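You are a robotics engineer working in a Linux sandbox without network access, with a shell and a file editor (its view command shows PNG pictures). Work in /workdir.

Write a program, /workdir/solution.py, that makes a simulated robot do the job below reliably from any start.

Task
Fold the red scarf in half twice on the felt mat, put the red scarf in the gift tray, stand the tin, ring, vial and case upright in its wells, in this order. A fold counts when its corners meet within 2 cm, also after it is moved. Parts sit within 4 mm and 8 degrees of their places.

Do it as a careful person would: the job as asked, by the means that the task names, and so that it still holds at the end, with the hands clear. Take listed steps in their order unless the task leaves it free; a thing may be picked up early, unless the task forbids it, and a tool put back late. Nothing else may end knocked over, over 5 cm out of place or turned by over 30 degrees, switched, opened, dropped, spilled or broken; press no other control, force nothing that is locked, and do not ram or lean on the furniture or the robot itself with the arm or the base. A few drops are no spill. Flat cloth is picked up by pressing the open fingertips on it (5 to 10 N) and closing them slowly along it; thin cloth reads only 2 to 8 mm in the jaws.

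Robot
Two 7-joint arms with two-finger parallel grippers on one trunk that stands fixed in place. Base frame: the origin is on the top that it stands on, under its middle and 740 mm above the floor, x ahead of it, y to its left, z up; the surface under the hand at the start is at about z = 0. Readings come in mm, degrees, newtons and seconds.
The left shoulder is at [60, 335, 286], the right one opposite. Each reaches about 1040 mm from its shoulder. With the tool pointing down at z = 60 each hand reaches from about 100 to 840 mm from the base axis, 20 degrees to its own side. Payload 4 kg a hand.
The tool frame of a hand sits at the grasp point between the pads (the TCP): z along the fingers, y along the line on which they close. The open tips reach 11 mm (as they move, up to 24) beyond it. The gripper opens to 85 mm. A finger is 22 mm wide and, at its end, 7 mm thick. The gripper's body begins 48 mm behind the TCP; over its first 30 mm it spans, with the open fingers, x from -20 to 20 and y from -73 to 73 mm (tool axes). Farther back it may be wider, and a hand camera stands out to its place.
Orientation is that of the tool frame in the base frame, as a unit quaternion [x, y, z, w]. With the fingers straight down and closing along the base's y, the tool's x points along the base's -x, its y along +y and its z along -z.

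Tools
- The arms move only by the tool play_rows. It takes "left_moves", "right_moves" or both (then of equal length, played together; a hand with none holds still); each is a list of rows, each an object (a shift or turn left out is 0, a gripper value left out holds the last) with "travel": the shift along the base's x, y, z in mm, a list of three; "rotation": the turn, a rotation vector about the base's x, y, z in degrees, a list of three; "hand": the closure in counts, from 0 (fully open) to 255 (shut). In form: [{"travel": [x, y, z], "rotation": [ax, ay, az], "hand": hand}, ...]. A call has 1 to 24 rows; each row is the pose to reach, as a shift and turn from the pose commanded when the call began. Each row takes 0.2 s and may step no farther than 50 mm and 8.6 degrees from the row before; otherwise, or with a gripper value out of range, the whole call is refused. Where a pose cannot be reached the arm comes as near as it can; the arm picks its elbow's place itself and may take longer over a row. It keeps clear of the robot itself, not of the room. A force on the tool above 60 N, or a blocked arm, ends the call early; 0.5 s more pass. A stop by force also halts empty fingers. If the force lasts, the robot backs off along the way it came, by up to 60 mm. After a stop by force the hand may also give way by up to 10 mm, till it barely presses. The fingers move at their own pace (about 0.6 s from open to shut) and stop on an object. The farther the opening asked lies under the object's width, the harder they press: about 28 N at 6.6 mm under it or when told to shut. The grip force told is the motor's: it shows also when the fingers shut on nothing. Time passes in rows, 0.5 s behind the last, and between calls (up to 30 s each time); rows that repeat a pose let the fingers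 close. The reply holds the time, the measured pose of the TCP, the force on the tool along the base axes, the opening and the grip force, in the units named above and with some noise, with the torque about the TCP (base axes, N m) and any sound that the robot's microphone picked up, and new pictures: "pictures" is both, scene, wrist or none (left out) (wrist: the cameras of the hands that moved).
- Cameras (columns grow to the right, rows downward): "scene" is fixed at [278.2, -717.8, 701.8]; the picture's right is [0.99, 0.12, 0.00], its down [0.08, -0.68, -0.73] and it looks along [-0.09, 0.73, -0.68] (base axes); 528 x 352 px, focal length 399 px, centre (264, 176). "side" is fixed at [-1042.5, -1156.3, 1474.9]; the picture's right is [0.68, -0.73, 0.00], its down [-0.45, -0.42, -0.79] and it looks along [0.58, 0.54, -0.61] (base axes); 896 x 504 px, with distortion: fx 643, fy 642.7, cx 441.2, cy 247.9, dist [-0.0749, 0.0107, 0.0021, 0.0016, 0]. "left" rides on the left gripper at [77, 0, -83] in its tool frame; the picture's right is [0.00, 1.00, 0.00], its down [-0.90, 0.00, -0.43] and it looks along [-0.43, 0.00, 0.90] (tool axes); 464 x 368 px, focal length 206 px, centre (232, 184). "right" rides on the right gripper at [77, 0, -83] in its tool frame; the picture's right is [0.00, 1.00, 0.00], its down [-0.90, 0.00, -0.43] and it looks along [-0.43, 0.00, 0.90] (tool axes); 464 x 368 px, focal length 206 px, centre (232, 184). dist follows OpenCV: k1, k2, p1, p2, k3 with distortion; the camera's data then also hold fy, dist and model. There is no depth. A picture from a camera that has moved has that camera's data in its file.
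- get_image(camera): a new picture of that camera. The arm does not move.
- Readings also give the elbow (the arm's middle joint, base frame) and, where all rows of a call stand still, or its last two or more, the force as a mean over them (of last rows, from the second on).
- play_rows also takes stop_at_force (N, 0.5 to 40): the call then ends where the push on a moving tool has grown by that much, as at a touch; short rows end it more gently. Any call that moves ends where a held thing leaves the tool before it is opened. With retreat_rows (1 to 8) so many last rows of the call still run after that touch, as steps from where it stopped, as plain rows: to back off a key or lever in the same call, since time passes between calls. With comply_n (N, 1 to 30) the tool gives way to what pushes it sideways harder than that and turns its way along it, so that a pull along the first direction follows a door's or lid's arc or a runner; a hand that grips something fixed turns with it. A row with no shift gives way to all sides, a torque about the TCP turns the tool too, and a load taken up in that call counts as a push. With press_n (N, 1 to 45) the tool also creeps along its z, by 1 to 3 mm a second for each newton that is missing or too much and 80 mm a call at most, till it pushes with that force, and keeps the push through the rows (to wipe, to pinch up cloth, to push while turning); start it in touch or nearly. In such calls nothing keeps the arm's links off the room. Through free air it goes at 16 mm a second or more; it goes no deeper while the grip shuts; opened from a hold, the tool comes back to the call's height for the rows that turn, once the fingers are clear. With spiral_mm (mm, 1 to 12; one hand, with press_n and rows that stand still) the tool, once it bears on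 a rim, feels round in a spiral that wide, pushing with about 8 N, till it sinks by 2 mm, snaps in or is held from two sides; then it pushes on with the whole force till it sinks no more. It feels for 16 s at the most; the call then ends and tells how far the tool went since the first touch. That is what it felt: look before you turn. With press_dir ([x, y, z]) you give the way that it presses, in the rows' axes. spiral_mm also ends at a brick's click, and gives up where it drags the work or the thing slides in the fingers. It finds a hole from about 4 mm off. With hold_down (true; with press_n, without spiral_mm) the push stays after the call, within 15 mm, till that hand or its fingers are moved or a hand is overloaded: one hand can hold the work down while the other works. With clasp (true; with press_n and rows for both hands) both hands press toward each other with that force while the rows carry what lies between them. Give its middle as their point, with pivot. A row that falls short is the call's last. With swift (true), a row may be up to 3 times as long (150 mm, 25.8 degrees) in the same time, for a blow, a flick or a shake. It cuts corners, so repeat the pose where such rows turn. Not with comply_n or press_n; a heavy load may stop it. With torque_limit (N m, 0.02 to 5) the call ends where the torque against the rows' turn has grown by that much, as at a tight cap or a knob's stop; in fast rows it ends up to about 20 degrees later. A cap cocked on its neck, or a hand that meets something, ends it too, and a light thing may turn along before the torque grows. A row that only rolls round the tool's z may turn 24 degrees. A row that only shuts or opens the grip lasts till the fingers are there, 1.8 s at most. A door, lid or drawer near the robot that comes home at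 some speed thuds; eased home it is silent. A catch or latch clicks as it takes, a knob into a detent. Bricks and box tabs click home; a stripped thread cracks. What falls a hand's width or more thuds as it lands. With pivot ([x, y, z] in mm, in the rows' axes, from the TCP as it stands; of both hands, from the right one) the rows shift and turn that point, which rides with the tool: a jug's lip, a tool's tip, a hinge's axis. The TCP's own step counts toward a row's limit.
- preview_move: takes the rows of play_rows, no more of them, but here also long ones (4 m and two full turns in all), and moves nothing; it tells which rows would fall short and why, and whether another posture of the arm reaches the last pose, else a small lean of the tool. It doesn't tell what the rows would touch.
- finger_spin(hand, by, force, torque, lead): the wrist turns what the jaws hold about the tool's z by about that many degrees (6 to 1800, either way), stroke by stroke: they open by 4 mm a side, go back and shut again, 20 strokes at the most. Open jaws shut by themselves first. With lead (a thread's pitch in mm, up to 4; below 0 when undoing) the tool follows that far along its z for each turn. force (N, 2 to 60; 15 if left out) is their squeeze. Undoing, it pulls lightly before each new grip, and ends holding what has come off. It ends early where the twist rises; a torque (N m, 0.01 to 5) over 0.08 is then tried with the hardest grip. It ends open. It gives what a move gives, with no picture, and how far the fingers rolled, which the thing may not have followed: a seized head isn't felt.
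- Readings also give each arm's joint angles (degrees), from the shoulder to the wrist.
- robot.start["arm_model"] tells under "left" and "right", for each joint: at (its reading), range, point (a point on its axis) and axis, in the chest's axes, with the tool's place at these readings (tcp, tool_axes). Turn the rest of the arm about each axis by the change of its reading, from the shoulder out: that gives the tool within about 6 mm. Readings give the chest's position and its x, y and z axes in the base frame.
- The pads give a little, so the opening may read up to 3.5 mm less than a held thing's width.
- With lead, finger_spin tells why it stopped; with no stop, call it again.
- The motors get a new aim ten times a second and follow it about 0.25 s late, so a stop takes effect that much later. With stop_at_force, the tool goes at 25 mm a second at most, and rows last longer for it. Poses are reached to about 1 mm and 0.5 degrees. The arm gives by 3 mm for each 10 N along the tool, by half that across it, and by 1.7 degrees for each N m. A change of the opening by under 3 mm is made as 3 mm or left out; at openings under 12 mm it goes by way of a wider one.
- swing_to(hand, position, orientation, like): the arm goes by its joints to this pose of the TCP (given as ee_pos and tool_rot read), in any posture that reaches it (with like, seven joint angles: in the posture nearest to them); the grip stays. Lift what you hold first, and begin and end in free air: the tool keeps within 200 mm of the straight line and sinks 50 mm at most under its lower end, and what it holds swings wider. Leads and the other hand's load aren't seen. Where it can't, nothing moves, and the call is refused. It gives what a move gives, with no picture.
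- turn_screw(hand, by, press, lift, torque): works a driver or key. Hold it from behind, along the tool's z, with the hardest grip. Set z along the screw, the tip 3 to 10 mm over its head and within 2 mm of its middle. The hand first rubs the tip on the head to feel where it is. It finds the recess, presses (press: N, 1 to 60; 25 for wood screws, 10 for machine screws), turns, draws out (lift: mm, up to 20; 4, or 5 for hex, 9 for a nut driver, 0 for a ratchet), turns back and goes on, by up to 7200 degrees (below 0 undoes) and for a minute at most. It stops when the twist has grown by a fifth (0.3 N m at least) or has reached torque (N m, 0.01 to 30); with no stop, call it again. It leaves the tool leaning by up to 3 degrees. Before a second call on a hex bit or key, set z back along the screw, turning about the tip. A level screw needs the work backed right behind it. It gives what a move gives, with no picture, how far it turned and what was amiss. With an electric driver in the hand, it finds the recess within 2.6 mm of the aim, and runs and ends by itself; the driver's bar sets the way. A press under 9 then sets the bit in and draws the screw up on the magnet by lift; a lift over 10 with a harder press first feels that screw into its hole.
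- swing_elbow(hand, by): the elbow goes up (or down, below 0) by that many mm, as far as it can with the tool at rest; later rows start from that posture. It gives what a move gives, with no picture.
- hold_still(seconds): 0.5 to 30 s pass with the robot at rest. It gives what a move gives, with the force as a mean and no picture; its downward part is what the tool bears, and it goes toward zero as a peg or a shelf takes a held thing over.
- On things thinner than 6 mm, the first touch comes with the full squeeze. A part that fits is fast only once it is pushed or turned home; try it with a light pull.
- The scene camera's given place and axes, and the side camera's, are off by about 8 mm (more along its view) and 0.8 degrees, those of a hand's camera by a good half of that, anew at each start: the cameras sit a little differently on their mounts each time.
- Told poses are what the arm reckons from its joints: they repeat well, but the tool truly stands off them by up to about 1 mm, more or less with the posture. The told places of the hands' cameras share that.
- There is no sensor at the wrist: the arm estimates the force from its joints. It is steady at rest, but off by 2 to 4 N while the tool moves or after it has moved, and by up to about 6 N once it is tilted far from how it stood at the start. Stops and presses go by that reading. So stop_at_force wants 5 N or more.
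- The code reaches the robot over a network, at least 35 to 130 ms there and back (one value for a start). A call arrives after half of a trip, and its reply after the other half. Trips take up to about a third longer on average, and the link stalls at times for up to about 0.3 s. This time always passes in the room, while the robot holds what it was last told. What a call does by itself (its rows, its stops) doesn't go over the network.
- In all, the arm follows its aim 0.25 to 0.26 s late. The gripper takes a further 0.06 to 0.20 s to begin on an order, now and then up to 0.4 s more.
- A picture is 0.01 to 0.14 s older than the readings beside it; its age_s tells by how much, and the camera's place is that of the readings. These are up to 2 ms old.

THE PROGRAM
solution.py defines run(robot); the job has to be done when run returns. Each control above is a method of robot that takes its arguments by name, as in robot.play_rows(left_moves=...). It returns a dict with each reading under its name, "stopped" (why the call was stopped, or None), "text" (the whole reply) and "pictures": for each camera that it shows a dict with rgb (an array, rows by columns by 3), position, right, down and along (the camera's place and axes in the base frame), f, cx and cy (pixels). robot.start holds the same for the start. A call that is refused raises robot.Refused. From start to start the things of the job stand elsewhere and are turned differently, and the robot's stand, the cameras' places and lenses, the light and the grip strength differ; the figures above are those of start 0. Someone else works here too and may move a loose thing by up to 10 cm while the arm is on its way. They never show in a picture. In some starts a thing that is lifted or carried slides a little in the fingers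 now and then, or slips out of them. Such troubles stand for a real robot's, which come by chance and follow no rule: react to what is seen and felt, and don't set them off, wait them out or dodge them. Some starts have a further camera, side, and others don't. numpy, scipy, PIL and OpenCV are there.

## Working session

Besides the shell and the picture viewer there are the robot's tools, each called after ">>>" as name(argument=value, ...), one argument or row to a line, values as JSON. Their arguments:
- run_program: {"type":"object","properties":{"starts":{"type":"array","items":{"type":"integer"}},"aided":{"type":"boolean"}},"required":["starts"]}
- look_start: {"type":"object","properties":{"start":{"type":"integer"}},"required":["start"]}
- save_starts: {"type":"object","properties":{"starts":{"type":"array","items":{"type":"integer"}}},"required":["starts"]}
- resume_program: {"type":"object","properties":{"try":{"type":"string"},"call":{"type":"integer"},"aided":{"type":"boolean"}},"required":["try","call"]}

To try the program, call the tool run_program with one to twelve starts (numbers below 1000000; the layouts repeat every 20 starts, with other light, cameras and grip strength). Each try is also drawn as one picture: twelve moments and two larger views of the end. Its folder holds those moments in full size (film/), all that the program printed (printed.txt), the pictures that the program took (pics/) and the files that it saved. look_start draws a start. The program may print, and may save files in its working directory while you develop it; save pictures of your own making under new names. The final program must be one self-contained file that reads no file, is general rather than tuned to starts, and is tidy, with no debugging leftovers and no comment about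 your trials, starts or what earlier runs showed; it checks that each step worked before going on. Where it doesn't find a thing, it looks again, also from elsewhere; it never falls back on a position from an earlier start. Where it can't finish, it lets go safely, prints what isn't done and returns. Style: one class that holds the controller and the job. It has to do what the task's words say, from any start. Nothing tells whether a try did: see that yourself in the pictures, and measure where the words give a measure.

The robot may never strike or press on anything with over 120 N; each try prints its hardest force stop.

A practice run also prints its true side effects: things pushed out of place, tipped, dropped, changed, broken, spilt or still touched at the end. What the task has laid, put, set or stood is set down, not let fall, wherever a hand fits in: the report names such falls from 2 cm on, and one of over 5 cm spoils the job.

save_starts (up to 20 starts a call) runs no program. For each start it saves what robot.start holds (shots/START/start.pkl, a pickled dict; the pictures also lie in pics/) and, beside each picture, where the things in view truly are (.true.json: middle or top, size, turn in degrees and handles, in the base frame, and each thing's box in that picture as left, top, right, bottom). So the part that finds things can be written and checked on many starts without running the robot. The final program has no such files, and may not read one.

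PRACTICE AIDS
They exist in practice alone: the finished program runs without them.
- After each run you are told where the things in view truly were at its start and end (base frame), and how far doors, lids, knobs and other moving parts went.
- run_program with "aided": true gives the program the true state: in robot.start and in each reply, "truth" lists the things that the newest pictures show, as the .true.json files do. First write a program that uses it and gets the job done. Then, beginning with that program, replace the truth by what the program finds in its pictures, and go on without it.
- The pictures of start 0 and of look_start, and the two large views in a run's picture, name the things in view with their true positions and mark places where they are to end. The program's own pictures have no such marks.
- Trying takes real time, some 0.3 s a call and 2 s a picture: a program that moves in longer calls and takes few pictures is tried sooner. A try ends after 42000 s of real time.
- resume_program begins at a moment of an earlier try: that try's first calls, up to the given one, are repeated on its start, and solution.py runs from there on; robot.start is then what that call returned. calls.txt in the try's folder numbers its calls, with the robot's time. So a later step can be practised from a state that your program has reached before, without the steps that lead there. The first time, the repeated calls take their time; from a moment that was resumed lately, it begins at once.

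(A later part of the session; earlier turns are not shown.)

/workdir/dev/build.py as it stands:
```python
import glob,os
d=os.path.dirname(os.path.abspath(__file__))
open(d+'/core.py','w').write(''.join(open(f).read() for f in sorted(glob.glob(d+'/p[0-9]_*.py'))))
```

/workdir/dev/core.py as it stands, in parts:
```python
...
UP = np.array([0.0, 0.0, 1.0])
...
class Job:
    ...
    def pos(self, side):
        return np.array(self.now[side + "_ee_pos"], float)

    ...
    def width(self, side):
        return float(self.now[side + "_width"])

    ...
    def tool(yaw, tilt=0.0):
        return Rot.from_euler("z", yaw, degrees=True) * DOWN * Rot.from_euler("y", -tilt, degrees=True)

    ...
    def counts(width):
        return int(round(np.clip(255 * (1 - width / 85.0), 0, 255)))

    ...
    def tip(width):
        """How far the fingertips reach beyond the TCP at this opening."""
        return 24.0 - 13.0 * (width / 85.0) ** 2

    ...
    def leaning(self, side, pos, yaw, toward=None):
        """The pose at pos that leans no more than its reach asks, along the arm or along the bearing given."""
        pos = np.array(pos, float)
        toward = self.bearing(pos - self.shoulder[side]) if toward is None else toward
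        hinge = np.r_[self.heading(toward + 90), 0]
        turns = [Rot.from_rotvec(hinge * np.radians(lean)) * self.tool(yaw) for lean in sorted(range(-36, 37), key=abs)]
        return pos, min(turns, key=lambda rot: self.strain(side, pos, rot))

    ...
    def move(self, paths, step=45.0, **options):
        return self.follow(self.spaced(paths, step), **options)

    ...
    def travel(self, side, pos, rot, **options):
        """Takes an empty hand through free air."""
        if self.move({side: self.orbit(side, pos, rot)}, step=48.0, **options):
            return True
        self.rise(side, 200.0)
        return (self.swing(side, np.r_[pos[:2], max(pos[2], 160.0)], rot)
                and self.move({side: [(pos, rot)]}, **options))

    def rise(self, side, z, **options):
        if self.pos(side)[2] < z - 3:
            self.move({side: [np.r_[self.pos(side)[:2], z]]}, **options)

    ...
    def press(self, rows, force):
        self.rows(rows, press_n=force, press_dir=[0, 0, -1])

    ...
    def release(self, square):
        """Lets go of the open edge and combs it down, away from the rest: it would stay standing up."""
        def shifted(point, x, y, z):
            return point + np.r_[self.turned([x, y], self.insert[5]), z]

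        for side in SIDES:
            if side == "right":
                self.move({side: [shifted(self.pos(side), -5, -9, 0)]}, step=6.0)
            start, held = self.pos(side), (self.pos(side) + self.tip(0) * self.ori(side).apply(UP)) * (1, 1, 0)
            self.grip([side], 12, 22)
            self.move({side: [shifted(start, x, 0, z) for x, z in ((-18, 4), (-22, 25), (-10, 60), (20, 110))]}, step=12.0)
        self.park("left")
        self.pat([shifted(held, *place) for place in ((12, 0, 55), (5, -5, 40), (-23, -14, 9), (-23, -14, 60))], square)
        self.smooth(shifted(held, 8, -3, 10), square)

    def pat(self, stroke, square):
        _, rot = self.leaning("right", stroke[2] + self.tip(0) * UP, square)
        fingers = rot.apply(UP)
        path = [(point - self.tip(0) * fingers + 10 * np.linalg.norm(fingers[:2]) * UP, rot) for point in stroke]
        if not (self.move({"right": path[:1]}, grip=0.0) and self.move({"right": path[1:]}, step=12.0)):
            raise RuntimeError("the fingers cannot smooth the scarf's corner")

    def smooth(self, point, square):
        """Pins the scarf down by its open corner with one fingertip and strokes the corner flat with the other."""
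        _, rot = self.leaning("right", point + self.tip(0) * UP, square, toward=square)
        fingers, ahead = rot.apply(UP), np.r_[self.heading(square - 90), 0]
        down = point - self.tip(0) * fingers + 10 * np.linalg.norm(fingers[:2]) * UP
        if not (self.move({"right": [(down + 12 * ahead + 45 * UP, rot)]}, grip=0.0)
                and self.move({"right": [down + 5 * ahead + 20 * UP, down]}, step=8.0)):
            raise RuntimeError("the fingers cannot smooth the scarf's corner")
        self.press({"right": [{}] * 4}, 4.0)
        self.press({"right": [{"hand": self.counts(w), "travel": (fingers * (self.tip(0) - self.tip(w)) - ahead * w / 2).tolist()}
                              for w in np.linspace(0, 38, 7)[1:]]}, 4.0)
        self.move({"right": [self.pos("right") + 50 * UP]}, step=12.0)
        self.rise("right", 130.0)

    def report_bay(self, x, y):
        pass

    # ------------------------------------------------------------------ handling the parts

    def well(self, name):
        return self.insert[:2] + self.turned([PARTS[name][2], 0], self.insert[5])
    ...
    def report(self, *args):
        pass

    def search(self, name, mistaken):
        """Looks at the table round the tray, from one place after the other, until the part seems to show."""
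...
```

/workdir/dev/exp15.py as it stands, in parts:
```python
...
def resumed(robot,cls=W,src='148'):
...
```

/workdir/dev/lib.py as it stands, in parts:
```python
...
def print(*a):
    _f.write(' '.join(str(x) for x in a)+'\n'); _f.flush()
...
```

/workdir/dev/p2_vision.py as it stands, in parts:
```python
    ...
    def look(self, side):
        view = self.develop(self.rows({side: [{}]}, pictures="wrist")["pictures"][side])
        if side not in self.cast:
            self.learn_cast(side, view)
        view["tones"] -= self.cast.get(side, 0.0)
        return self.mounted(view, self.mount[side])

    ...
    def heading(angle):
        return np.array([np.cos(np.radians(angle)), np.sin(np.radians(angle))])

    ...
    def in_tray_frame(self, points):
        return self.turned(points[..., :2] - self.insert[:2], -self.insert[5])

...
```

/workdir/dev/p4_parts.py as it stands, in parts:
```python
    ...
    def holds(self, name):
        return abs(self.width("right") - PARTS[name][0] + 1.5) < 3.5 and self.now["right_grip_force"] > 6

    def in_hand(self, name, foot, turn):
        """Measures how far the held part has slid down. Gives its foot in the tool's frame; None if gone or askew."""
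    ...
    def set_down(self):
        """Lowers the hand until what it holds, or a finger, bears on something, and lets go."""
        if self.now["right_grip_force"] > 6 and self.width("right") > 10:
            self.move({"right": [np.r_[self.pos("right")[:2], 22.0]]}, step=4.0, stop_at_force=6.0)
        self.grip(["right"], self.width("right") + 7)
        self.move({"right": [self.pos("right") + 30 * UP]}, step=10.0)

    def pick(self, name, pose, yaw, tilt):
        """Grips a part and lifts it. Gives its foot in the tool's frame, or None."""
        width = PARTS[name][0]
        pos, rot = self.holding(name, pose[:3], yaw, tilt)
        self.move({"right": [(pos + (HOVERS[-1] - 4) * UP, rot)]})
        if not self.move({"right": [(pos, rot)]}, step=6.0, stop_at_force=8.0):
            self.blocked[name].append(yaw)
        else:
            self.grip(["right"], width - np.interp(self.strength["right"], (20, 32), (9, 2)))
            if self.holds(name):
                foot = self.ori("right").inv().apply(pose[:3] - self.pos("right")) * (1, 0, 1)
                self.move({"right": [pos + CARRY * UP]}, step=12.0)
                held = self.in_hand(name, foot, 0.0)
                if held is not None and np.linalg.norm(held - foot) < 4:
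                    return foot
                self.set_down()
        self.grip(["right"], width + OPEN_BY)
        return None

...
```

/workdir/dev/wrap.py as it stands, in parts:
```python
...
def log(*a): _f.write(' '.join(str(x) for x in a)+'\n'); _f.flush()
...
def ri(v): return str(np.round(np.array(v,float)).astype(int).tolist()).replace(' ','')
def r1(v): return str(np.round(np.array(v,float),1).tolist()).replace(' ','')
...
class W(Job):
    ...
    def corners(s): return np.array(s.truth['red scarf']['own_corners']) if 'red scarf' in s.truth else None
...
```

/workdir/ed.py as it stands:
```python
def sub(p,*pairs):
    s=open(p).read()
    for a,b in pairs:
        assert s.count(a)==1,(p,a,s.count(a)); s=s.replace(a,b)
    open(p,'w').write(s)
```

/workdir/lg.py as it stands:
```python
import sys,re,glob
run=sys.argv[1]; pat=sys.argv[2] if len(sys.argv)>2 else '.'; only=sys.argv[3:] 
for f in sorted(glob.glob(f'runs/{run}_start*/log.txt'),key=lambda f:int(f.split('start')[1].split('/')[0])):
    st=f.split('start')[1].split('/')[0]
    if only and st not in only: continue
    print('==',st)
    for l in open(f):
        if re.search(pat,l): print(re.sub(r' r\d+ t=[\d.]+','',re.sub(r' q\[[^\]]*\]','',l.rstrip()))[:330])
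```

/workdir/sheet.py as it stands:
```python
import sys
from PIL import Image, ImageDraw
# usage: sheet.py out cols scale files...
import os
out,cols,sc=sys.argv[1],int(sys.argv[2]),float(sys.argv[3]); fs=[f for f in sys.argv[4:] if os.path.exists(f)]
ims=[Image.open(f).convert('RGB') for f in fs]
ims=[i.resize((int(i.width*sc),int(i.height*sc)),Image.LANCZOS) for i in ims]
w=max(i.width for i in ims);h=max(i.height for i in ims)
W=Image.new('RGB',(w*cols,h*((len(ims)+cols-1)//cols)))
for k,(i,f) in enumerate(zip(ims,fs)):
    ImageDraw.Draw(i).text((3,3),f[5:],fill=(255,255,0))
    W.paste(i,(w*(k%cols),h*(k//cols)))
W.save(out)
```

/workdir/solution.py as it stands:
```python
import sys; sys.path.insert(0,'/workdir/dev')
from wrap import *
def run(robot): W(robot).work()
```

```bash
cd /workdir && for f in runs/{057,109,148,206}_start*/log.txt; do awk -v F=$(echo $f | cut -d/ -f2) '/^R var/{st=$4} /^R plan/{n=$3} /pick \]/{for(i=1;i<=NF;i++) if($i~/^w[0-9]/){w=$i;g=$(i+1)}; if(g!="g0"&&c[n]++<2) o[n]=o[n]" "w""g} END{print st,F,"tin"o["tin"],"| ring"o["ring"],"| vial"o["vial"],"| case"o["case"]}' $f; done | sort -n | awk '$1>24'; grep -n "3[12][0-9] " runs/206_start160/log.txt | grep "^[0-9]*:\[3[12]" | sed 's/ q\[[^]]*\]//; s/ r[0-9]* t=[0-9.]*//; s/ S\[\[.*op[0-9.]*//' | cut -c1-160 | tail -14
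```

```text
24.2 057_start35 tin w49.2g33 w49.2g33 | ring w31.6g34 w31.6g33 | vial w22.8g33 w22.8g33 | case w41.2g28 w41.2g28
24.5 057_start22 tin w49.3g24 w49.3g24 | ring w31.6g30 w31.6g31 | vial w22.8g30 w22.8g30 | case w43.2g30 w43.2g30
24.5 148_start65 tin w49.7g19 w49.7g18 | ring w32.1g19 w32.1g18 | vial w22.7g19 w22.7g18 | case w43.2g18 w43.2g18
24.7 057_start32 tin w49.6g34 w49.6g34 | ring w32.0g34 w32.0g34 | vial w22.4g34 w22.4g35 | case w40.8g20 w40.8g20
24.8 148_start60 tin w49.7g20 w49.7g20 | ring | vial | case
24.9 057_start38 tin w49.6g31 w49.6g30 | ring w31.6g31 w31.6g30 | vial w22.8g30 w22.8g30 | case w43.2g30 w43.2g30
25.0 206_start174 tin w49.5g18 w49.5g18 | ring w31.2g18 w31.2g18 | vial w22.6g18 w22.6g18 | case w44.1g18 w44.1g18
25.0 206_start176 tin w49.1g18 w49.1g18 | ring w32.0g18 w32.0g18 | vial w22.8g18 w22.8g18 | case w43.5g18 w43.5g18
25.7 148_start63 tin w50.0g18 w50.0g17 | ring w31.9g17 w31.9g17 | vial w22.5g21 w22.5g21 | case w43.7g17 w43.7g16
25.8 206_start167 tin w49.6g17 w49.6g17 | ring w31.5g21 w31.5g20 | vial w22.9g20 w22.9g20 | case w43.3g20 w43.3g20
26.8 109_start46 tin w49.9g35 w49.9g36 | ring w31.6g36 w31.6g36 | vial w22.8g36 w22.8g35 | case w40.4g28 w40.4g28
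27.1 109_start54 tin w49.5g35 w49.5g35 | ring w31.2g35 w31.2g35 | vial w22.8g35 w22.8g35 | case w40.8g28 w40.8g28
27.4 206_start179 tin w50.2g20 w50.2g19 | ring w32.0g19 w32.0g20 | vial w22.8g20 w22.8g20 | case w43.6g12 w43.6g12
27.9 109_start59 tin w50.0g38 w49.1g37 | ring w31.9g38 w31.9g38 | vial | case
28.2 109_start51 tin w49.7g35 w49.7g36 | ring w31.7g35 w30.7g36 | vial w22.3g35 w22.3g36 | case w40.8g21 w40.8g20
28.8 057_start39 tin w49.6g35 w49.6g36 | ring w31.9g35 w31.9g35 | vial w22.7g35 w22.7g35 | case w42.0g21 w42.0g22
29.2 057_start29 tin w49.1g37 w49.1g37 | ring w32.0g37 w32.0g38 | vial w22.8g37 w22.8g37 | case w42.8g36 w42.8g36
29.6 057_start24 tin w50.0g38 w50.0g39 | ring w32.0g38 w32.0g38 | vial w22.8g38 w22.8g38 | case w41.6g23 w41.6g30
30.0 148_start62 tin w49.2g18 w49.2g18 | ring | vial | case
30.5 109_start55 tin w49.7g34 w49.7g34 | ring w31.7g37 w31.7g37 | vial w22.8g37 w22.8g38 | case w42.0g22 w42.0g22
30.6 148_start67 tin w49.6g18 w49.6g18 | ring w31.5g19 w31.5g19 | vial w22.5g18 w22.5g19 | case w43.7g9 w43.7g9
32.0 109_start58 tin w49.6g32 w49.6g32 | ring w31.6g32 w31.6g32 | vial w22.8g32 w22.8g32 | case w43.2g30 w43.2g31
33.1 057_start26 tin w49.6g40 w49.6g40 | ring w31.6g40 w31.6g40 | vial w22.8g40 w22.8g40 | case w41.6g34 w41.6g25
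33.6 109_start52 tin | ring | vial | case
34.3 057_start31 tin w49.9g42 w49.9g42 | ring w31.9g42 w31.9g42 | vial w22.3g42 w22.3g42 | case w41.3g34 w41.3g36
34.6 109_start41 tin w49.2g42 w49.2g42 | ring w32.0g43 w32.0g42 | vial w22.8g42 w22.8g42 | case w40.0g24 w40.0g25
34.7 109_start42 tin w49.2g44 w49.2g43 | ring w31.6g44 w31.6g44 | vial w22.8g44 w22.8g44 | case w40.0g34 w40.0g28
35.4 206_start160 tin w49.5g17 w49.5g16 | ring w31.4g15 w31.4g15 | vial w22.8g17 w22.8g17 | case w43.9g5 w43.9g4
431:[316 approach ] r[312.0,-337.3,143.6] F[0,0,-2] w60.4 g0
433:[317 approach ] r[312.9,-338.1,87.3] F[2,-1,0] w60.4 g0
434:[318 approach ] r[313.0,-338.0,87.7] F[2,-2,0] w60.4 g0
436:[319 pick ] r[313.9,-339.0,83.1] F[0,0,0] w60.4 g0
437:[320 pick ] r[313.0,-337.3,33.6] F[1,0,-1] w60.4 g0
438:[321 pick ] r[313.0,-337.4,33.7] F[1,0,-1] w44.6 g6
439:[322 pick ] r[313.3,-338.2,77.0] F[1,0,-1] w44.6 g6 case[311,-341,58]y-133t0
440:[323 in_hand ] r[313.5,-338.3,76.6] F[1,0,-1] w44.6 g6 case[311,-341,57]y-133t0
441:[324 set_down ] r[313.4,-338.3,76.6] F[1,0,-1] w51.5 g0 case[312,-341,15]y-141t0
442:[325 set_down ] r[313.8,-338.1,106.7] F[0,0,-2] w51.5 g0
443:[326 pick ] r[313.8,-338.1,106.6] F[0,0,-1] w60.7 g0
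445:[327 let_go ] l[349.7,553.8,360.0] F[0,-2,0] w85.1 g0
446:[328 let_go ] r[313.8,-338.1,106.5] F[0,0,-1] w85.1 g0
447:[329 let_go ] r[313.5,-338.7,200.3] F[0,-1,-1] w85.1 g0
```

```bash
cd /workdir && sed -n '186,199p;220,231p' runs/206_start163/log.txt | sed 's/ q\[[^]]*\]//; s/ r[0-9]* t=[0-9.]*//; s/ S\[\[.*op[0-9.]*//' | cut -c1-260; sed -n '124,132p' runs/206_start163/log.txt | sed 's/ q\[[^]]*\]//; s/ r[0-9]* t=[0-9.]*//; s/ S\[\[.*op[0-9.]*//' | cut -c1-260
```

```text
[151 pick ] r[374.6,-270.6,33.1] F[-1,3,0] w22.3 g20 vial[375,-270,21]y-58t0
[152 pick ] r[374.5,-270.2,77.8] F[2,2,1] w22.3 g20 vial[374,-270,65]y-58t0
[153 in_hand ] r[374.8,-269.9,78.0] F[3,2,2] w22.3 g19 vial[375,-270,66]y-58t0
R in_hand vial seen [0.0,0.0,0.0] 0.61 true [0.2,-0.2,0.1] tilt 0
[154 stand ] r[266.7,-186.6,79.0] F[1,1,2] w22.3 g20 vial[267,-187,67]y-147t1
[155 seat ] r[266.7,-185.2,68.5] F[-1,3,2] w22.3 g20 vial[267,-185,57]y-147t0
[156 in_hand ] r[267.5,-185.1,68.9] F[-1,2,2] w22.3 g19 vial[268,-185,57]y-147t0
R in_hand vial seen [0.0,0.0,-1.3] 0.81 true [0.5,0.1,0.2] tilt 0
[157 seat ] r[266.4,-186.1,55.4] F[1,2,1] w22.3 g20 vial[267,-186,43]y-147t0
[158 seat ] r[267.1,-186.0,48.0] F[-1,2,1] w22.3 g19 vial[267,-186,36]y-147t0 stopped in row 6 (right hand): the force on the tool changed by as much as was asked; the commanded pose now lies on the row's line, as far along as the tool got
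[159 seat ] r[266.1,-184.9,41.1] F[1,-2,10] w22.3 g20 tin[370,-188,21]y-90t0 ring[312,-187,21]y-1t0 vial[266,-185,29]y-147t0 tray[299,-79,15]y-92t0 the right tool went since the first touch: [-0.9, 0.7, -0.1]
[160 seat ] r[266.1,-184.3,39.5] F[1,2,5] w28.1 g1 tin[370,-188,20]y-90t0 vial[266,-185,29]y-146t0
[161 seat ] r[265.7,-184.7,75.3] F[0,1,0] w27.7 g0 tin[370,-188,21]y-90t0
[162 study_wells ] r[266.0,-184.4,130.0] F[0,3,1] w27.7 g0
[176 in_hand ] r[107.8,-134.9,76.9] F[1,1,0] w43.2 g19
R in_hand case seen [0.0,0.0,-0.1] 0.68 true [-0.3,-0.8,0.1] tilt 0
[177 stand ] r[108.2,-135.0,95.7] F[1,2,0] w43.2 g19 case[109,-137,77]y102t0
[178 stand ] r[221.1,-182.8,95.2] F[0,2,0] w43.2 g19 case[218,-183,76]y-2t1
[179 seat ] r[221.5,-183.5,69.1] F[0,2,1] w43.6 g19 case[218,-183,48]y-2t3
[180 in_hand ] r[221.8,-183.4,69.4] F[0,2,1] w43.6 g19 case[219,-183,48]y-2t3
R in_hand case seen [0.0,0.0,-1.9] 0.59 true [-0.1,0.3,-2.4] tilt 3
[181 seat ] r[220.8,-184.0,54.9] F[0,0,1] w43.6 g20 case[218,-184,34]y-2t2
[182 seat ] r[222.0,-183.2,44.3] F[0,2,1] w43.6 g19ped in row 8 (right hand): the force on the tool changed by as much as was asked; the commanded pose now lies on the row's line, as far along as the tool got
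[183 seat ] r[222.5,-183.5,42.5] F[2,1,8] w43.6 g20 tin[371,-189,21]y-90t0 ring[313,-188,21]y-1t0 vial[268,-186,29]y-147t0 case[220,-183,23]y-2t0 tray[300,-80,15]y-92t0 the right tool went since the first touch: [0.7, -0.5, -1.5]
[184 seat ] r[222.0,-182.4,41.4] F[1,2,2] w49.0 g0
[185 seat ] r[222.0,-182.1,77.4] F[0,2,0] w49.0 g0
[103 stand ] r[372.5,-184.5,76.9] F[0,1,1] w50.0 g20 tin[367,-184,57]y-89t0
[104 seat ] r[373.1,-184.1,68.0] F[0,1,1] w50.0 g19 tin[367,-184,48]y-89t0
[105 in_hand ] r[373.6,-183.7,68.3] F[-1,1,1] w50.0 g19 tin[368,-184,48]y-89t0
R in_hand tin seen [0.0,0.0,-0.0] 0.96 true [0.7,-0.3,-0.3] tilt 0
[106 seat ] r[372.4,-184.1,54.3] F[0,2,0] w50.0 g20 tin[367,-184,34]y-88t0
[107 seat ] r[373.1,-184.6,40.5] F[0,2,5] w50.0 g19 tin[368,-184,21]y-88t0
[108 seat ] r[373.3,-182.7,40.0] F[-1,3,1] w54.7 g0 tin[368,-185,21]y-89t0 tray[293,-79,15]y-90t0
[109 seat ] r[373.5,-182.3,76.0] F[-1,2,0] w54.7 g0 tin[368,-185,21]y-88t0
[110 study_wells ] r[373.4,-182.9,129.6] F[-1,2,0] w54.7 g0
```

```bash
cd /workdir && cat > /tmp/h.py <<'E'
import re,glob,json,numpy as np,sys
for f in sorted(glob.glob('runs/20[56]_*/log.txt')):
    L=open(f).read().split('\n'); S=None; out=[]
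    sm=[l for l in L if re.match(r'\[\d+ smooth ',l)]
    P=[json.loads(re.search(r' r(\[[^]]*\])',l)[1]) for l in sm]; Fz=[json.loads(re.search(r' F(\[[^]]*\])',l)[1])[2] for l in sm]
    for l in L:
        m=re.search(r' S(\[\[.*?\]\])',l)
        if m: S=np.array(json.loads(m[1]))
        if l.startswith(('R patted','R tray')): out.append(S)
    p=np.array(P[2])
    print(f[5:17],'z',[round(q[2]) for q in P[1:4]],Fz[1:4],'patted',np.round(out[0][:,:2].mean(0)-p[:2]),'tray',np.round(out[1][:,:2].mean(0)-p[:2]),'C0',np.round(out[1][0,:2]-p[:2]),out[1][:,2])
E
python3 /tmp/h.py; python3 sheet.py /tmp/a.png 4 1 runs/206_start{162,179,174,178}/v*stow_scarf_right.png runs/205_start{158,157,152,155}/v*stow_scarf_right.png
```

```text
205_start140 z [34, 30, 28] [1, 2, 2] patted [-34. -24.] tray [-46. -23.] C0 [-50. -21.] [8 6 6 7]
205_start141 z [34, 30, 27] [0, 4, 4] patted [-29. -25.] tray [-38. -23.] C0 [-34. -29.] [11  4  4  5]
205_start143 z [34, 33, 28] [1, 1, 3] patted [-32. -20.] tray [-55. -21.] C0 [-60. -24.] [16  5  4  9]
205_start144 z [36, 34, 30] [1, 0, 3] patted [-28. -13.] tray [-34. -11.] C0 [-42. -10.] [5 5 4 7]
205_start145 z [34, 31, 28] [1, 1, 4] patted [-35. -20.] tray [-48. -20.] C0 [-48. -22.] [10  4  4  5]
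205_start146 z [35, 31, 28] [0, -1, 5] patted [-32. -23.] tray [-46. -22.] C0 [-53. -18.] [8 5 6 6]
205_start149 z [34, 30, 28] [-1, 2, 3] patted [-31. -21.] tray [-39. -19.] C0 [-37. -22.] [8 4 7 8]
205_start152 z [35, 35, 31] [2, 2, 2] patted [-35. -17.] tray [-50. -14.] C0 [-50. -18.] [19  4  8  9]
205_start153 z [36, 32, 30] [0, 0, 3] patted [-31. -16.] tray [-37. -12.] C0 [-37. -15.] [15  4  4  4]
205_start155 z [35, 33, 30] [1, 2, 1] patted [-28.  -7.] tray [-35.  -6.] C0 [-43. -13.] [23 12 17 19]
205_start157 z [34, 30, 28] [0, 2, 4] patted [-20. -21.] tray [-31. -21.] C0 [-33. -18.] [24  6  4  9]
205_start158 z [35, 30, 28] [0, 1, 4] patted [-30. -26.] tray [-54. -23.] C0 [-50. -23.] [24  6 10 13]
206_start160 z [34, 30, 29] [0, 6, 4] patted [-34. -20.] tray [-46. -21.] C0 [-52. -27.] [10  4  8  8]
206_start162 z [36, 34, 31] [2, 2, 2] patted [-38. -30.] tray [-50. -27.] C0 [-51. -30.] [23  4  5 14]
206_start163 z [34, 32, 29] [1, 2, 3] patted [-39. -14.] tray [-43. -13.] C0 [-46. -18.] [7 5 6 6]
206_start164 z [35, 32, 30] [1, 1, 3] patted [-39. -11.] tray [-52.  -7.] C0 [-56.  -2.] [13  6  7  6]
206_start166 z [34, 32, 28] [2, 1, 5] patted [-26. -25.] tray [-30. -23.] C0 [-30. -25.] [17  9 11 13]
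206_start167 z [34, 30, 28] [-2, 5, 4] patted [-29. -19.] tray [-39. -17.] C0 [-41. -20.] [11  6  4  7]
206_start170 z [35, 30, 28] [0, 1, 5] patted [-31. -21.] tray [-40. -19.] C0 [-34. -23.] [ 9  4 10 10]
206_start171 z [36, 32, 30] [0, 4, 3] patted [-37. -12.] tray [-42.  -8.] C0 [-34. -10.] [10  4  6  7]
206_start174 z [36, 32, 30] [0, 1, 4] patted [-36. -14.] tray [-47. -12.] C0 [-33. -15.] [6 4 5 7]
206_start176 z [35, 30, 29] [0, 0, 2] patted [-37. -19.] tray [-48. -18.] C0 [-44. -23.] [9 5 7 6]
206_start178 z [34, 30, 28] [0, 2, 3] patted [-22. -27.] tray [-32. -25.] C0 [-42. -22.] [7 4 4 7]
206_start179 z [36, 32, 30] [0, 1, 4] patted [-30. -13.] tray [-50.  -9.] C0 [-47. -13.] [18  4  4  6]
```

View /tmp/a.png

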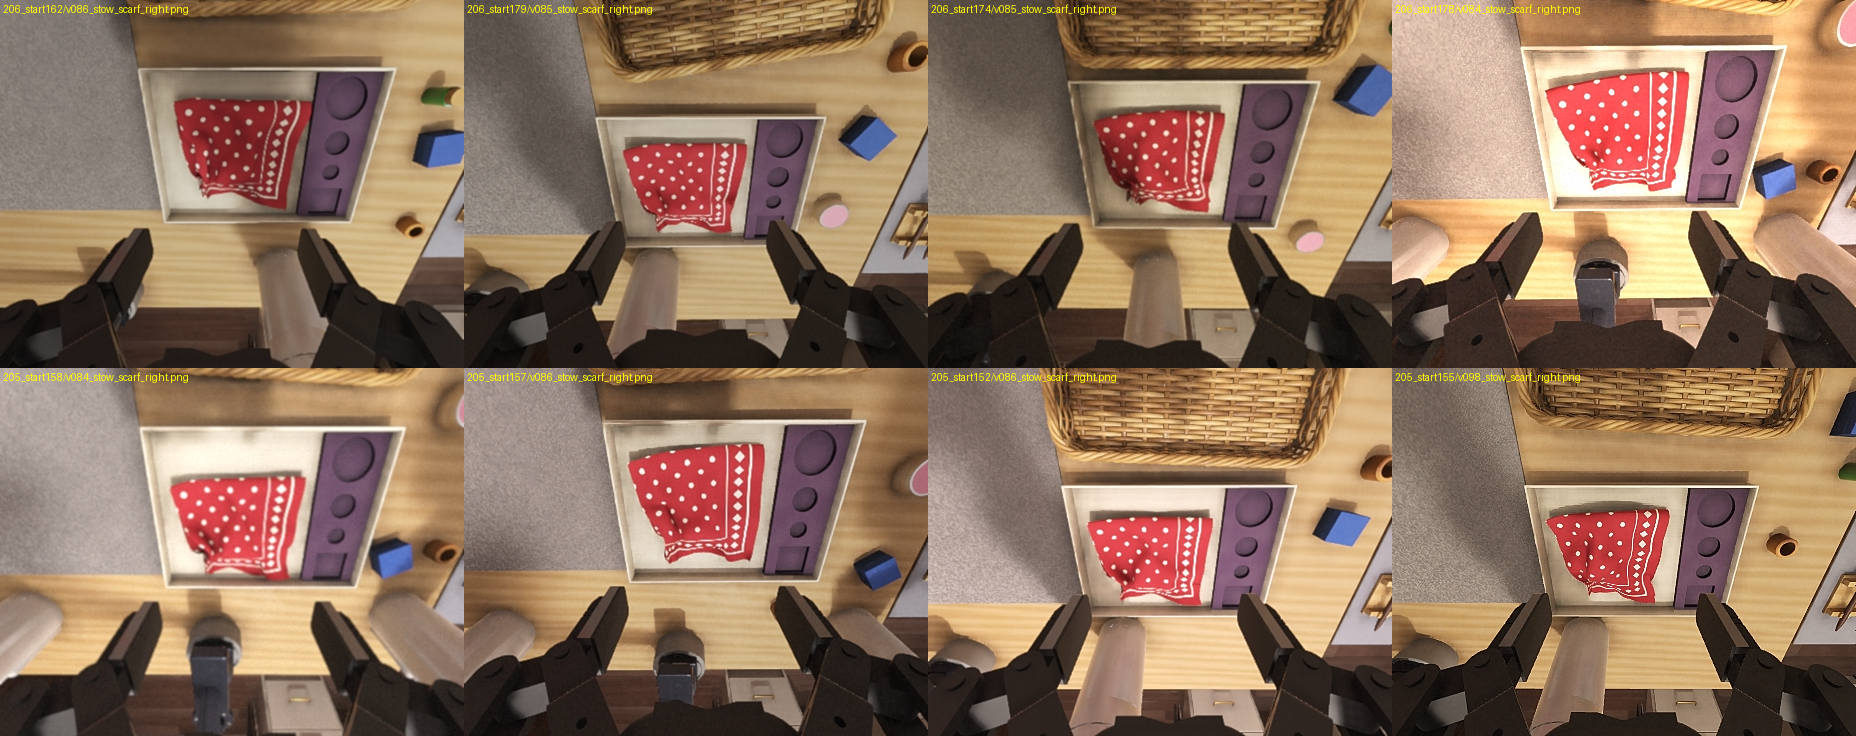

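```bash
cd /workdir && python3 - <<'E'
from ed import sub
sub('dev/p4_parts.py',('width - np.interp(self.strength["right"], (20, 32), (9, 2)))','width - 1.3 - 112 / self.strength["right"])     # about 18 N: the case is brittle'),
('and self.now["right_grip_force"] > 6\n\n    def in_hand','and self.now["right_grip_force"] > 3\n\n    def in_hand'),
('if self.now["right_grip_force"] > 6 and self.width("right") > 10:','if self.now["right_grip_force"] > 1.5 and self.width("right") > 10:'))
E
python3 dev/build.py; cat dev/exp15.py | head -40; for s in 162 179; do python3 lg.py 206 'smooth|stow_scarf' $s | cut -c1-70 | tail -5; done; python3 lg.py 205 'smooth|stow_scarf' 157 | cut -c1-70 | tail -5
```

```text
from wrap import *
import glob
RUN=int(re.findall(r'/(\d+)_start',os.getcwd())[-1])
def resumed(robot,cls=W,src='148'):
    base=pickle.load(open('/workdir/shots/0/start.pkl','rb'))
    class R:
        def __getattr__(s,k): return getattr(robot,k)
    r=R(); r.start={**base,**robot.start}; s=cls(r)
    for h in SIDES:
        d=pickle.load(open(sorted(glob.glob(f'/workdir/runs/{src}_start{START}/v*ridge_{h}.pkl'))[0],'rb')); s.mount[h]=d['mount']; s.insert=d['insert']
    s.scarf={h:np.array([s.insert[0]+108,s.insert[1]+537,0.]) for h in SIDES}
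    v=re.findall(r'R var (\S+) (\S+)',open(f'/workdir/runs/{src}_start{START}/log.txt').read())[0]; s.strength=dict(zip(SIDES,map(float,v)))
    s.rows({'right':[{}]},pictures='scene'); return s
def stow(s):
    try: s.stow_scarf(s.corners()[:,:2].mean(0),0.)
    except RuntimeError as e: s.let_go()
[82 smooth ] r[236.0,-294.0,31.0] F[0,0,2] w38.4 g0 S[[201,-318,20],[2
[83 smooth ] r[235.6,-293.8,80.3] F[0,0,1] w38.4 g0 S[[204,-323,23],[2
[84 smooth ] r[235.4,-293.9,131.2] F[3,-1,1] w38.4 g0
[85 stow_scarf ] r[301.3,-233.0,219.8] F[1,0,2] w85.2 g0
[86 stow_scarf ] r[301.2,-233.0,219.4] F[0,0,2] w85.2 g0
[81 smooth ] r[186.2,-458.6,30.4] F[2,-1,4] w38.0 g0 S[[160,-478,14],[
[82 smooth ] r[186.1,-458.3,79.4] F[2,0,0] w38.0 g0 S[[158,-472,18],[1
[83 smooth ] r[186.1,-457.8,129.7] F[2,0,0] w38.0 g0
[84 stow_scarf ] r[309.1,-405.9,220.6] F[0,0,1] w85.1 g0
[85 stow_scarf ] r[308.7,-405.6,220.3] F[0,-1,1] w85.1 g0
[82 smooth ] r[229.9,-98.2,27.9] F[2,1,4] w42.4 g1 S[[223,-121,29],[22
[83 smooth ] r[228.4,-98.2,76.2] F[-1,0,-2] w41.6 g0 S[[216,-116,24],[
[84 smooth ] r[228.6,-98.0,130.0] F[-2,0,-2] w41.6 g0
[85 stow_scarf ] r[292.2,-35.7,219.8] F[0,0,-3] w84.8 g0
[86 stow_scarf ] r[292.2,-35.7,219.8] F[0,0,-3] w84.8 g0
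```

```bash
cd /workdir && cat > dev/exp20.py <<'E'
from exp15 import *
def tips(s,name):
    C=s.corners(); D=max(np.linalg.norm(C[i]-C[j]) for i in range(4) for j in range(i))
    log('R',name,ri(np.c_[C[:,:2]-s.c0,C[:,2]]),'max',round(D),'mid',ri(s.in_tray_frame(np.array(s.truth['red scarf']['centre']))-[0,BAY]),'top',s.truth['red scarf']['top_z'],'F',ri(s.now['right_contact_force']))
def side(s):
    s.travel('right',np.r_[s.c0+[10,-10],60.],s.tool(90.,25.),grip=85.); s.look('right'); s.rise('right',90.)
def stroke(s,x,y,bearing,w=38.,force=4.,tiltpin=0.):
    """pin at (x,y) from the corner, other finger goes along bearing"""
    yaw=(bearing-90-60)%180+60
    a=np.r_[s.heading(bearing),0]; p=np.r_[s.c0+[x,y],10.]+3.5*a
    _,rot=s.leaning('right',p+24*UP,yaw,toward=bearing+90); rot=Rot.from_rotvec(np.cross(a,UP)*np.radians(tiltpin))*rot; f=rot.apply(UP); log('R f',r1(f),yaw)
    down=p-24*f+10*np.linalg.norm(f[:2])*UP
    s.travel('right',down+45*UP,rot,grip=0.); s.move({'right':[down+20*UP,down]},step=8.)
    s.press({'right':[{}]*4},force); tips(s,'down')
    if w: s.press({'right':[{'hand':s.counts(v),'travel':(f*(24-s.tip(v))+a*v/2).tolist()} for v in np.linspace(0,w,7)[1:]]},force); tips(s,'open')
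    s.move({'right':[s.pos('right')+50*UP]},step=12.); tips(s,'after')
def run(robot):
    s=resumed(robot,src=open('/tmp/src').read().strip()); s.c0=s.corners()[:,:2].mean(0); tips(s,'start')
    exec(open('/tmp/variant').read())
E
printf "import sys; sys.path.insert(0,'/workdir/dev')\nfrom exp20 import *\n" > solution.py; echo 206 > /tmp/src; cat > /tmp/variant <<'E'
side(s); stroke(s,8,8,90,w=0); stroke(s,10,6,90,tiltpin=1.); side(s); stroke(s,12,42,270); side(s)
E
```

```text
(no output)
```

>>> resume_program(
  try="206_start162",
  call=86,
  aided=true,
)

```text
start 162: the program ran to its end; ended at 263 s after 30 calls; force stops 0; side effects: none; picture: runs/207_start162/film.png
truly, at the start (base frame, mm): red scarf middle [400.0, 153.0, 3.0], its own corners [[220.0, 333.0, 3.0], [220.0, -27.0, 3.0], [580.0, -27.0, 3.0], [580.0, 333.0, 3.0]], 100% lying open; felt mat top [460.0, 173.0, 3.0], turned 90.0 degrees; gift tray top [292.0, -238.0, 4.0], turned 90.0 degrees; hair pin tin middle [545.0, -533.0, 13.0], turned -57.0 degrees; wooden scarf ring middle [162.0, -542.0, 13.0], turned -142.0 degrees; glitter vial middle [369.0, -502.0, 21.0], turned 82.0 degrees; brooch case middle [301.0, -531.0, 15.0], turned -171.0 degrees; bare hair stick middle [232.0, -647.0, 22.0], turned -90.0 degrees; hair stick pattern card middle [619.0, -845.0, 133.0], turned -90.0 degrees; bare hair stick middle [232.0, -685.0, 22.0], turned -90.0 degrees; bare hair stick middle [232.0, -723.0, 22.0], turned -90.0 degrees; stick rest middle [210.0, -685.0, 11.0], turned -90.0 degrees; small wicker basket middle [531.0, -291.0, 20.0], turned -88.0 degrees; pearl bead middle [260.0, -830.0, 11.0], turned -90.0 degrees; gift tray middle [292.0, -278.0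, 15.0], turned -90.0 degrees
truly, at the end (base frame, mm): red scarf middle [286.0, -249.0, 12.0], its own corners [[200.0, -324.0, 12.0], [209.0, -323.0, 4.0], [205.0, -325.0, 5.0], [201.0, -310.0, 13.0]], 20% lying open; felt mat top [460.0, 173.0, 3.0], turned 90.0 degrees; gift tray top [292.0, -238.0, 4.0], turned 90.0 degrees; hair pin tin middle [545.0, -533.0, 13.0], turned -57.0 degrees; wooden scarf ring middle [162.0, -542.0, 13.0], turned -142.0 degrees; glitter vial middle [369.0, -502.0, 21.0], turned 82.0 degrees; brooch case middle [301.0, -531.0, 15.0], turned -171.0 degrees; gift tray middle [292.0, -278.0, 15.0], turned -90.0 degrees; bare hair stick middle [232.0, -647.0, 22.0], turned -90.0 degrees; small wicker basket middle [531.0, -280.0, 20.0], turned -89.0 degrees; bare hair stick middle [232.0, -685.0, 22.0], turned -90.0 degrees; stick rest middle [210.0, -685.0, 11.0], turned -90.0 degrees; folded teal t-shirt middle [345.0, 568.0, 31.0], turned -89.0 degrees; bare hair stick middle [232.0, -723.0, 22.0], turned -90.0 degrees; folded teal t-shirt middle [355.0, 572.0, 10.0], turned -91.0 degrees
```

>>> resume_program(
  try="206_start179",
  call=85,
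  aided=true,
)

```text
start 179: the program ran to its end; ended at 230 s after 24 calls; force stops 0; side effects: none; picture: runs/208_start179/film.png
truly, at the start (base frame, mm): red scarf middle [350.0, 3.0, 3.0], its own corners [[170.0, 183.0, 3.0], [170.0, -177.0, 3.0], [530.0, -177.0, 3.0], [530.0, 183.0, 3.0]], 100% lying open; felt mat top [410.0, 23.0, 3.0], turned 90.0 degrees; gift tray top [242.0, -387.0, 4.0], turned 90.0 degrees; hair pin tin middle [191.0, -636.0, 13.0], turned 131.0 degrees; wooden scarf ring middle [418.0, -670.0, 13.0], turned 155.0 degrees; glitter vial middle [38.0, -625.0, 21.0], turned -22.0 degrees; brooch case middle [319.0, -651.0, 15.0], turned -34.0 degrees; bare hair stick middle [182.0, -796.0, 22.0], turned -90.0 degrees; bare hair stick middle [182.0, -834.0, 22.0], turned -90.0 degrees; bare hair stick middle [182.0, -872.0, 22.0], turned -90.0 degrees; stick rest middle [160.0, -835.0, 11.0], turned -90.0 degrees; pearl bead middle [210.0, -980.0, 11.0], turned -90.0 degrees; pearl bead middle [160.0, -980.0, 11.0], turned -90.0 degrees; spacer bead middle [110.0, -980.0, 8.0], turned -90.0 degrees; bead tray middle [160.0, -1080.0, 5.0], turned -90.0 degrees; gift tray middle [242.0, -427.0, 15.0], turned -90.0 degrees
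truly, at the end (base frame, mm): red scarf middle [225.0, -403.0, 10.0], its own corners [[159.0, -464.0, 7.0], [155.0, -467.0, 4.0], [153.0, -484.0, 5.0], [150.0, -479.0, 6.0]], 20% lying open; felt mat top [410.0, 23.0, 3.0], turned 90.0 degrees; gift tray top [242.0, -387.0, 4.0], turned 90.0 degrees; hair pin tin middle [191.0, -636.0, 13.0], turned 131.0 degrees; wooden scarf ring middle [418.0, -670.0, 13.0], turned 155.0 degrees; glitter vial middle [38.0, -625.0, 21.0], turned -22.0 degrees; brooch case middle [319.0, -651.0, 15.0], turned -34.0 degrees; gift tray middle [242.0, -427.0, 15.0], turned -90.0 degrees; bare hair stick middle [182.0, -796.0, 22.0], turned -90.0 degrees; small wicker basket middle [489.0, -452.0, 20.0], turned -83.0 degrees; folded teal t-shirt middle [295.0, 418.0, 31.0], turned -89.0 degrees; bare hair stick middle [182.0, -834.0, 22.0], turned -90.0 degrees; folded teal t-shirt middle [305.0, 422.0, 10.0], turned -91.0 degrees; stick rest middle [160.0, -835.0, 11.0], turned -90.0 degrees; bare hair stick middle [182.0, -872.0, 22.0], turned -90.0 degrees; teal t-shirt middle [598.0, 502.0, 40.0], its own corners (two of the hem, then the upper outer ends) [[519.0, 497.0, 9.0], [591.0, 506.0, 9.0], [647.0, 404.0, 9.0], [543.0, 579.0, 9.0]], the middle of its top edge [682.0, 480.0, 13.0], 20% lying open
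```

```bash
cd /workdir; grep -h "^R" runs/20[78]_*/log.txt; python3 sheet.py /tmp/a.png 3 1.3 runs/207_*/v*side*.png runs/208_*/v*side*.png
```

```text
R start [[-1,-3,23],[4,-3,4],[0,-5,5],[-4,10,14]] max 20 mid [-6,-11] top 42.0 F [0,0,2]
R f [-0.3,0.0,-0.9] 180
R down [[-4,-3,18],[4,-3,4],[0,-5,5],[-4,10,13]] max 18 mid [-6,-11] top 42.0 F [-2,-1,2]
R after [[-1,-3,23],[4,-3,4],[0,-5,5],[-4,10,14]] max 20 mid [-6,-11] top 42.0 F [0,-1,2]
R f [-0.3,0.0,-0.9] 180
R down [[-4,-3,17],[4,-3,4],[0,-5,5],[-4,10,14]] max 18 mid [-6,-11] top 42.0 F [-1,-1,3]
R open [[-6,1,12],[4,-3,4],[0,-4,5],[-5,10,11]] max 17 mid [-6,-11] top 42.0 F [-2,-2,4]
R after [[-3,2,21],[4,-3,4],[0,-5,5],[-4,11,14]] max 19 mid [-6,-11] top 42.0 F [0,0,3]
R f [-0.3,0.0,-1.0] 180
R down [[-3,2,21],[4,-3,4],[0,-5,5],[-4,11,14]] max 19 mid [-6,-11] top 42.0 F [-1,-1,2]
R open [[-5,-5,6],[4,-4,4],[0,-5,6],[-5,9,7]] max 16 mid [-6,-11] top 42.0 F [-1,-1,3]
R after [[-5,-4,12],[4,-3,4],[0,-5,5],[-4,10,13]] max 18 mid [-6,-11] top 41.0 F [-1,-2,3]
R start [[2,-4,18],[2,10,4],[-2,-5,4],[-2,-1,6]] max 20 mid [-13,-9] top 40.0 F [0,-1,1]
R f [-0.4,0.0,-0.9] 180
R down [[2,-4,16],[2,11,4],[-2,-5,4],[-2,-1,5]] max 19 mid [-13,-9] top 40.0 F [-1,1,1]
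R after [[2,-4,17],[2,10,4],[-2,-5,4],[-2,-1,6]] max 19 mid [-13,-9] top 40.0 F [0,0,1]
R f [-0.4,0.0,-0.9] 180
R down [[2,-4,17],[2,10,4],[-2,-5,4],[-2,-1,6]] max 19 mid [-13,-9] top 40.0 F [1,-1,2]
R open [[-4,21,23],[0,12,4],[-2,-4,4],[-4,3,7]] max 31 mid [-13,-6] top 39.0 F [0,-1,2]
R after [[-6,12,18],[0,12,4],[-2,-4,4],[-4,2,6]] max 21 mid [-13,-7] top 39.0 F [-1,0,0]
R f [-0.4,0.0,-0.9] 180
R down [[-6,14,20],[0,12,4],[-2,-4,5],[-4,2,7]] max 24 mid [-13,-7] top 39.0 F [0,0,0]
R open [[-2,9,7],[0,1,4],[-2,-16,4],[-6,-9,6]] max 25 mid [-20,-17] top 44.0 F [0,2,4]
R after [[4,4,7],[0,1,4],[-2,-16,5],[-6,-11,6]] max 21 mid [-18,-16] top 39.0 F [0,0,0]
```

View /tmp/a.png

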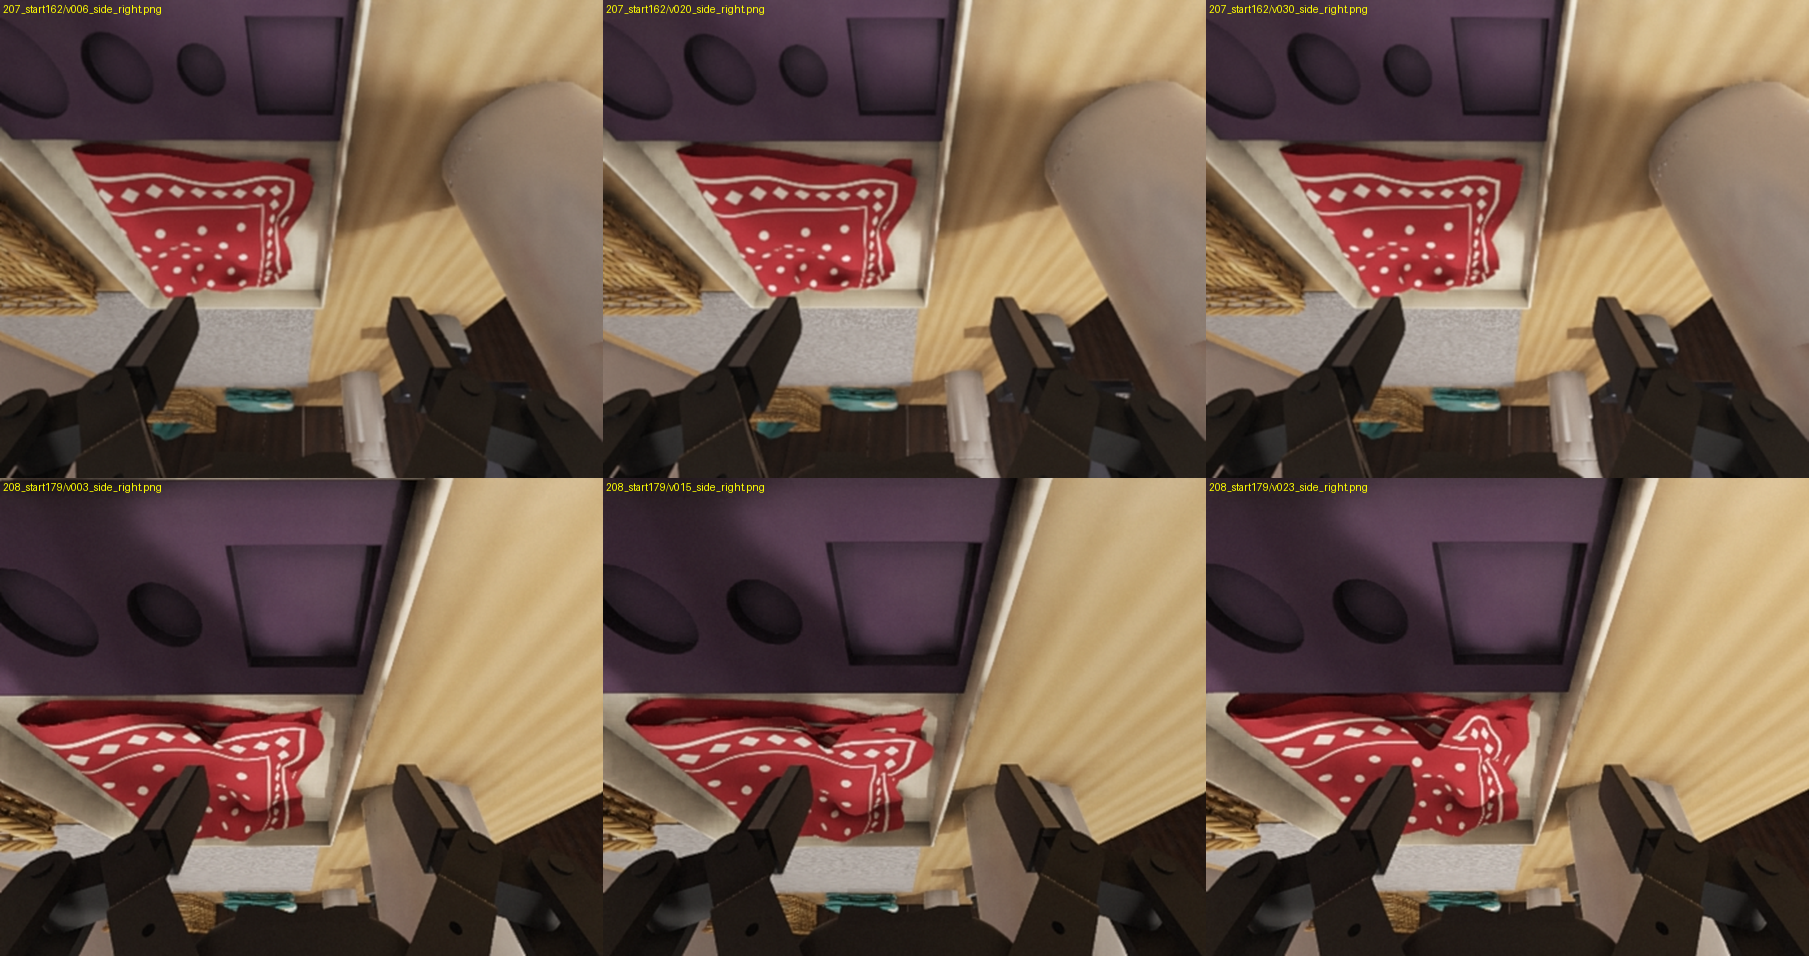

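```bash
cd /workdir; ls runs | tail -3; grep -n "112 /" dev/core.py; cat solution.py; uptime; nproc
```

```text
206_start179
207_start162
208_start179
1061:            self.grip(["right"], width - 1.3 - 112 / self.strength["right"])     # about 18 N: the case is brittle
import sys; sys.path.insert(0,'/workdir/dev')
from exp20 import *
 05:27:07 up 1 day, 15:49,  0 users,  load average: 0.00, 0.00, 0.00
2
```

```bash
cd /workdir && cat dev/build.py && cat > dev/final.py <<'E'
"""Builds solution.py from core.py without the logging hooks."""
import re
s=open('/workdir/dev/core.py').read()
s=re.sub(r'    def report\w*\(self[^\n]*\n        pass\n\n?','',s)
s=re.sub(r' *self\.report\w*\([^\n]*\n','',s)
s=re.sub(r'\n\n\n+(    [^ ])',r'\n\n\1',s)
assert 'report(' not in s and 'report_' not in s
open('/workdir/solution.py','w').write(s); compile(s,'solution.py','exec')
print(len(s.split('\n')),'lines; long:',[i+1 for i,l in enumerate(s.split('\n')) if len(l)>120])
E
python3 - <<'E'
from ed import sub
s=open('dev/p3_cloth.py').read()
old=s[s.index("        self.pat([shifted"):s.index("    def report_bay")]
new='''        self.pat([shifted(held, *place) for place in ((12, 0, 55), (5, -5, 40), (-23, -14, 9), (-23, -14, 60))], square)
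        self.smooth(shifted(held, 8, -11, 10), square)

    def fingertips(self, point, rot):
        """The pose of the hand whose shut fingertips end at this point, however it leans."""
        fingers = rot.apply(UP)
        return point - self.tip(0) * fingers + 10 * np.linalg.norm(fingers[:2]) * UP, rot

    def pat(self, stroke, square):
        """Tips the standing corners over with the shut fingertips."""
        _, rot = self.leaning("right", stroke[2] + self.tip(0) * UP, square)
        path = [self.fingertips(point, rot) for point in stroke]
        if not (self.move({"right": path[:1]}, grip=0.0) and self.move({"right": path[1:]}, step=12.0)):
            raise RuntimeError("the fingers cannot lay the scarf's corner down")

    def smooth(self, point, square):
        """Pins the scarf down near its open corner with one fingertip and strokes the corner flat with the other."""
        _, rot = self.leaning("right", point + self.tip(0) * UP, square, toward=square)
        ahead = np.r_[self.heading(square - 90), 0]
        path = [self.fingertips(point + run * ahead + z * UP, rot) for run, z in ((12, 45), (5, 20), (0, 0))]
        if not (self.move({"right": path[:1]}, grip=0.0) and self.move({"right": path[1:]}, step=8.0)):
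            raise RuntimeError("the fingers cannot smooth the scarf's corner")
        self.press({"right": [{}] * 4}, 4.0)
        self.press({"right": [{"hand": self.counts(w),
                               "travel": (rot.apply(UP) * (self.tip(0) - self.tip(w)) - ahead * w / 2).tolist()}
                              for w in np.linspace(0, 40, 7)[1:]]}, 4.0)
        self.move({"right": [self.pos("right") + 50 * UP]}, step=12.0)
        self.rise("right", 130.0)

'''
sub('dev/p3_cloth.py',(old,new))
E
python3 dev/build.py; python3 dev/final.py; python3 -m pyflakes solution.py 2>&1 | head
```

```text
import glob,os
d=os.path.dirname(os.path.abspath(__file__))
open(d+'/core.py','w').write(''.join(open(f).read() for f in sorted(glob.glob(d+'/p[0-9]_*.py'))))
1164 lines; long: [28, 144, 412, 725, 737, 744, 867]
python3.13: No module named pyflakes
```

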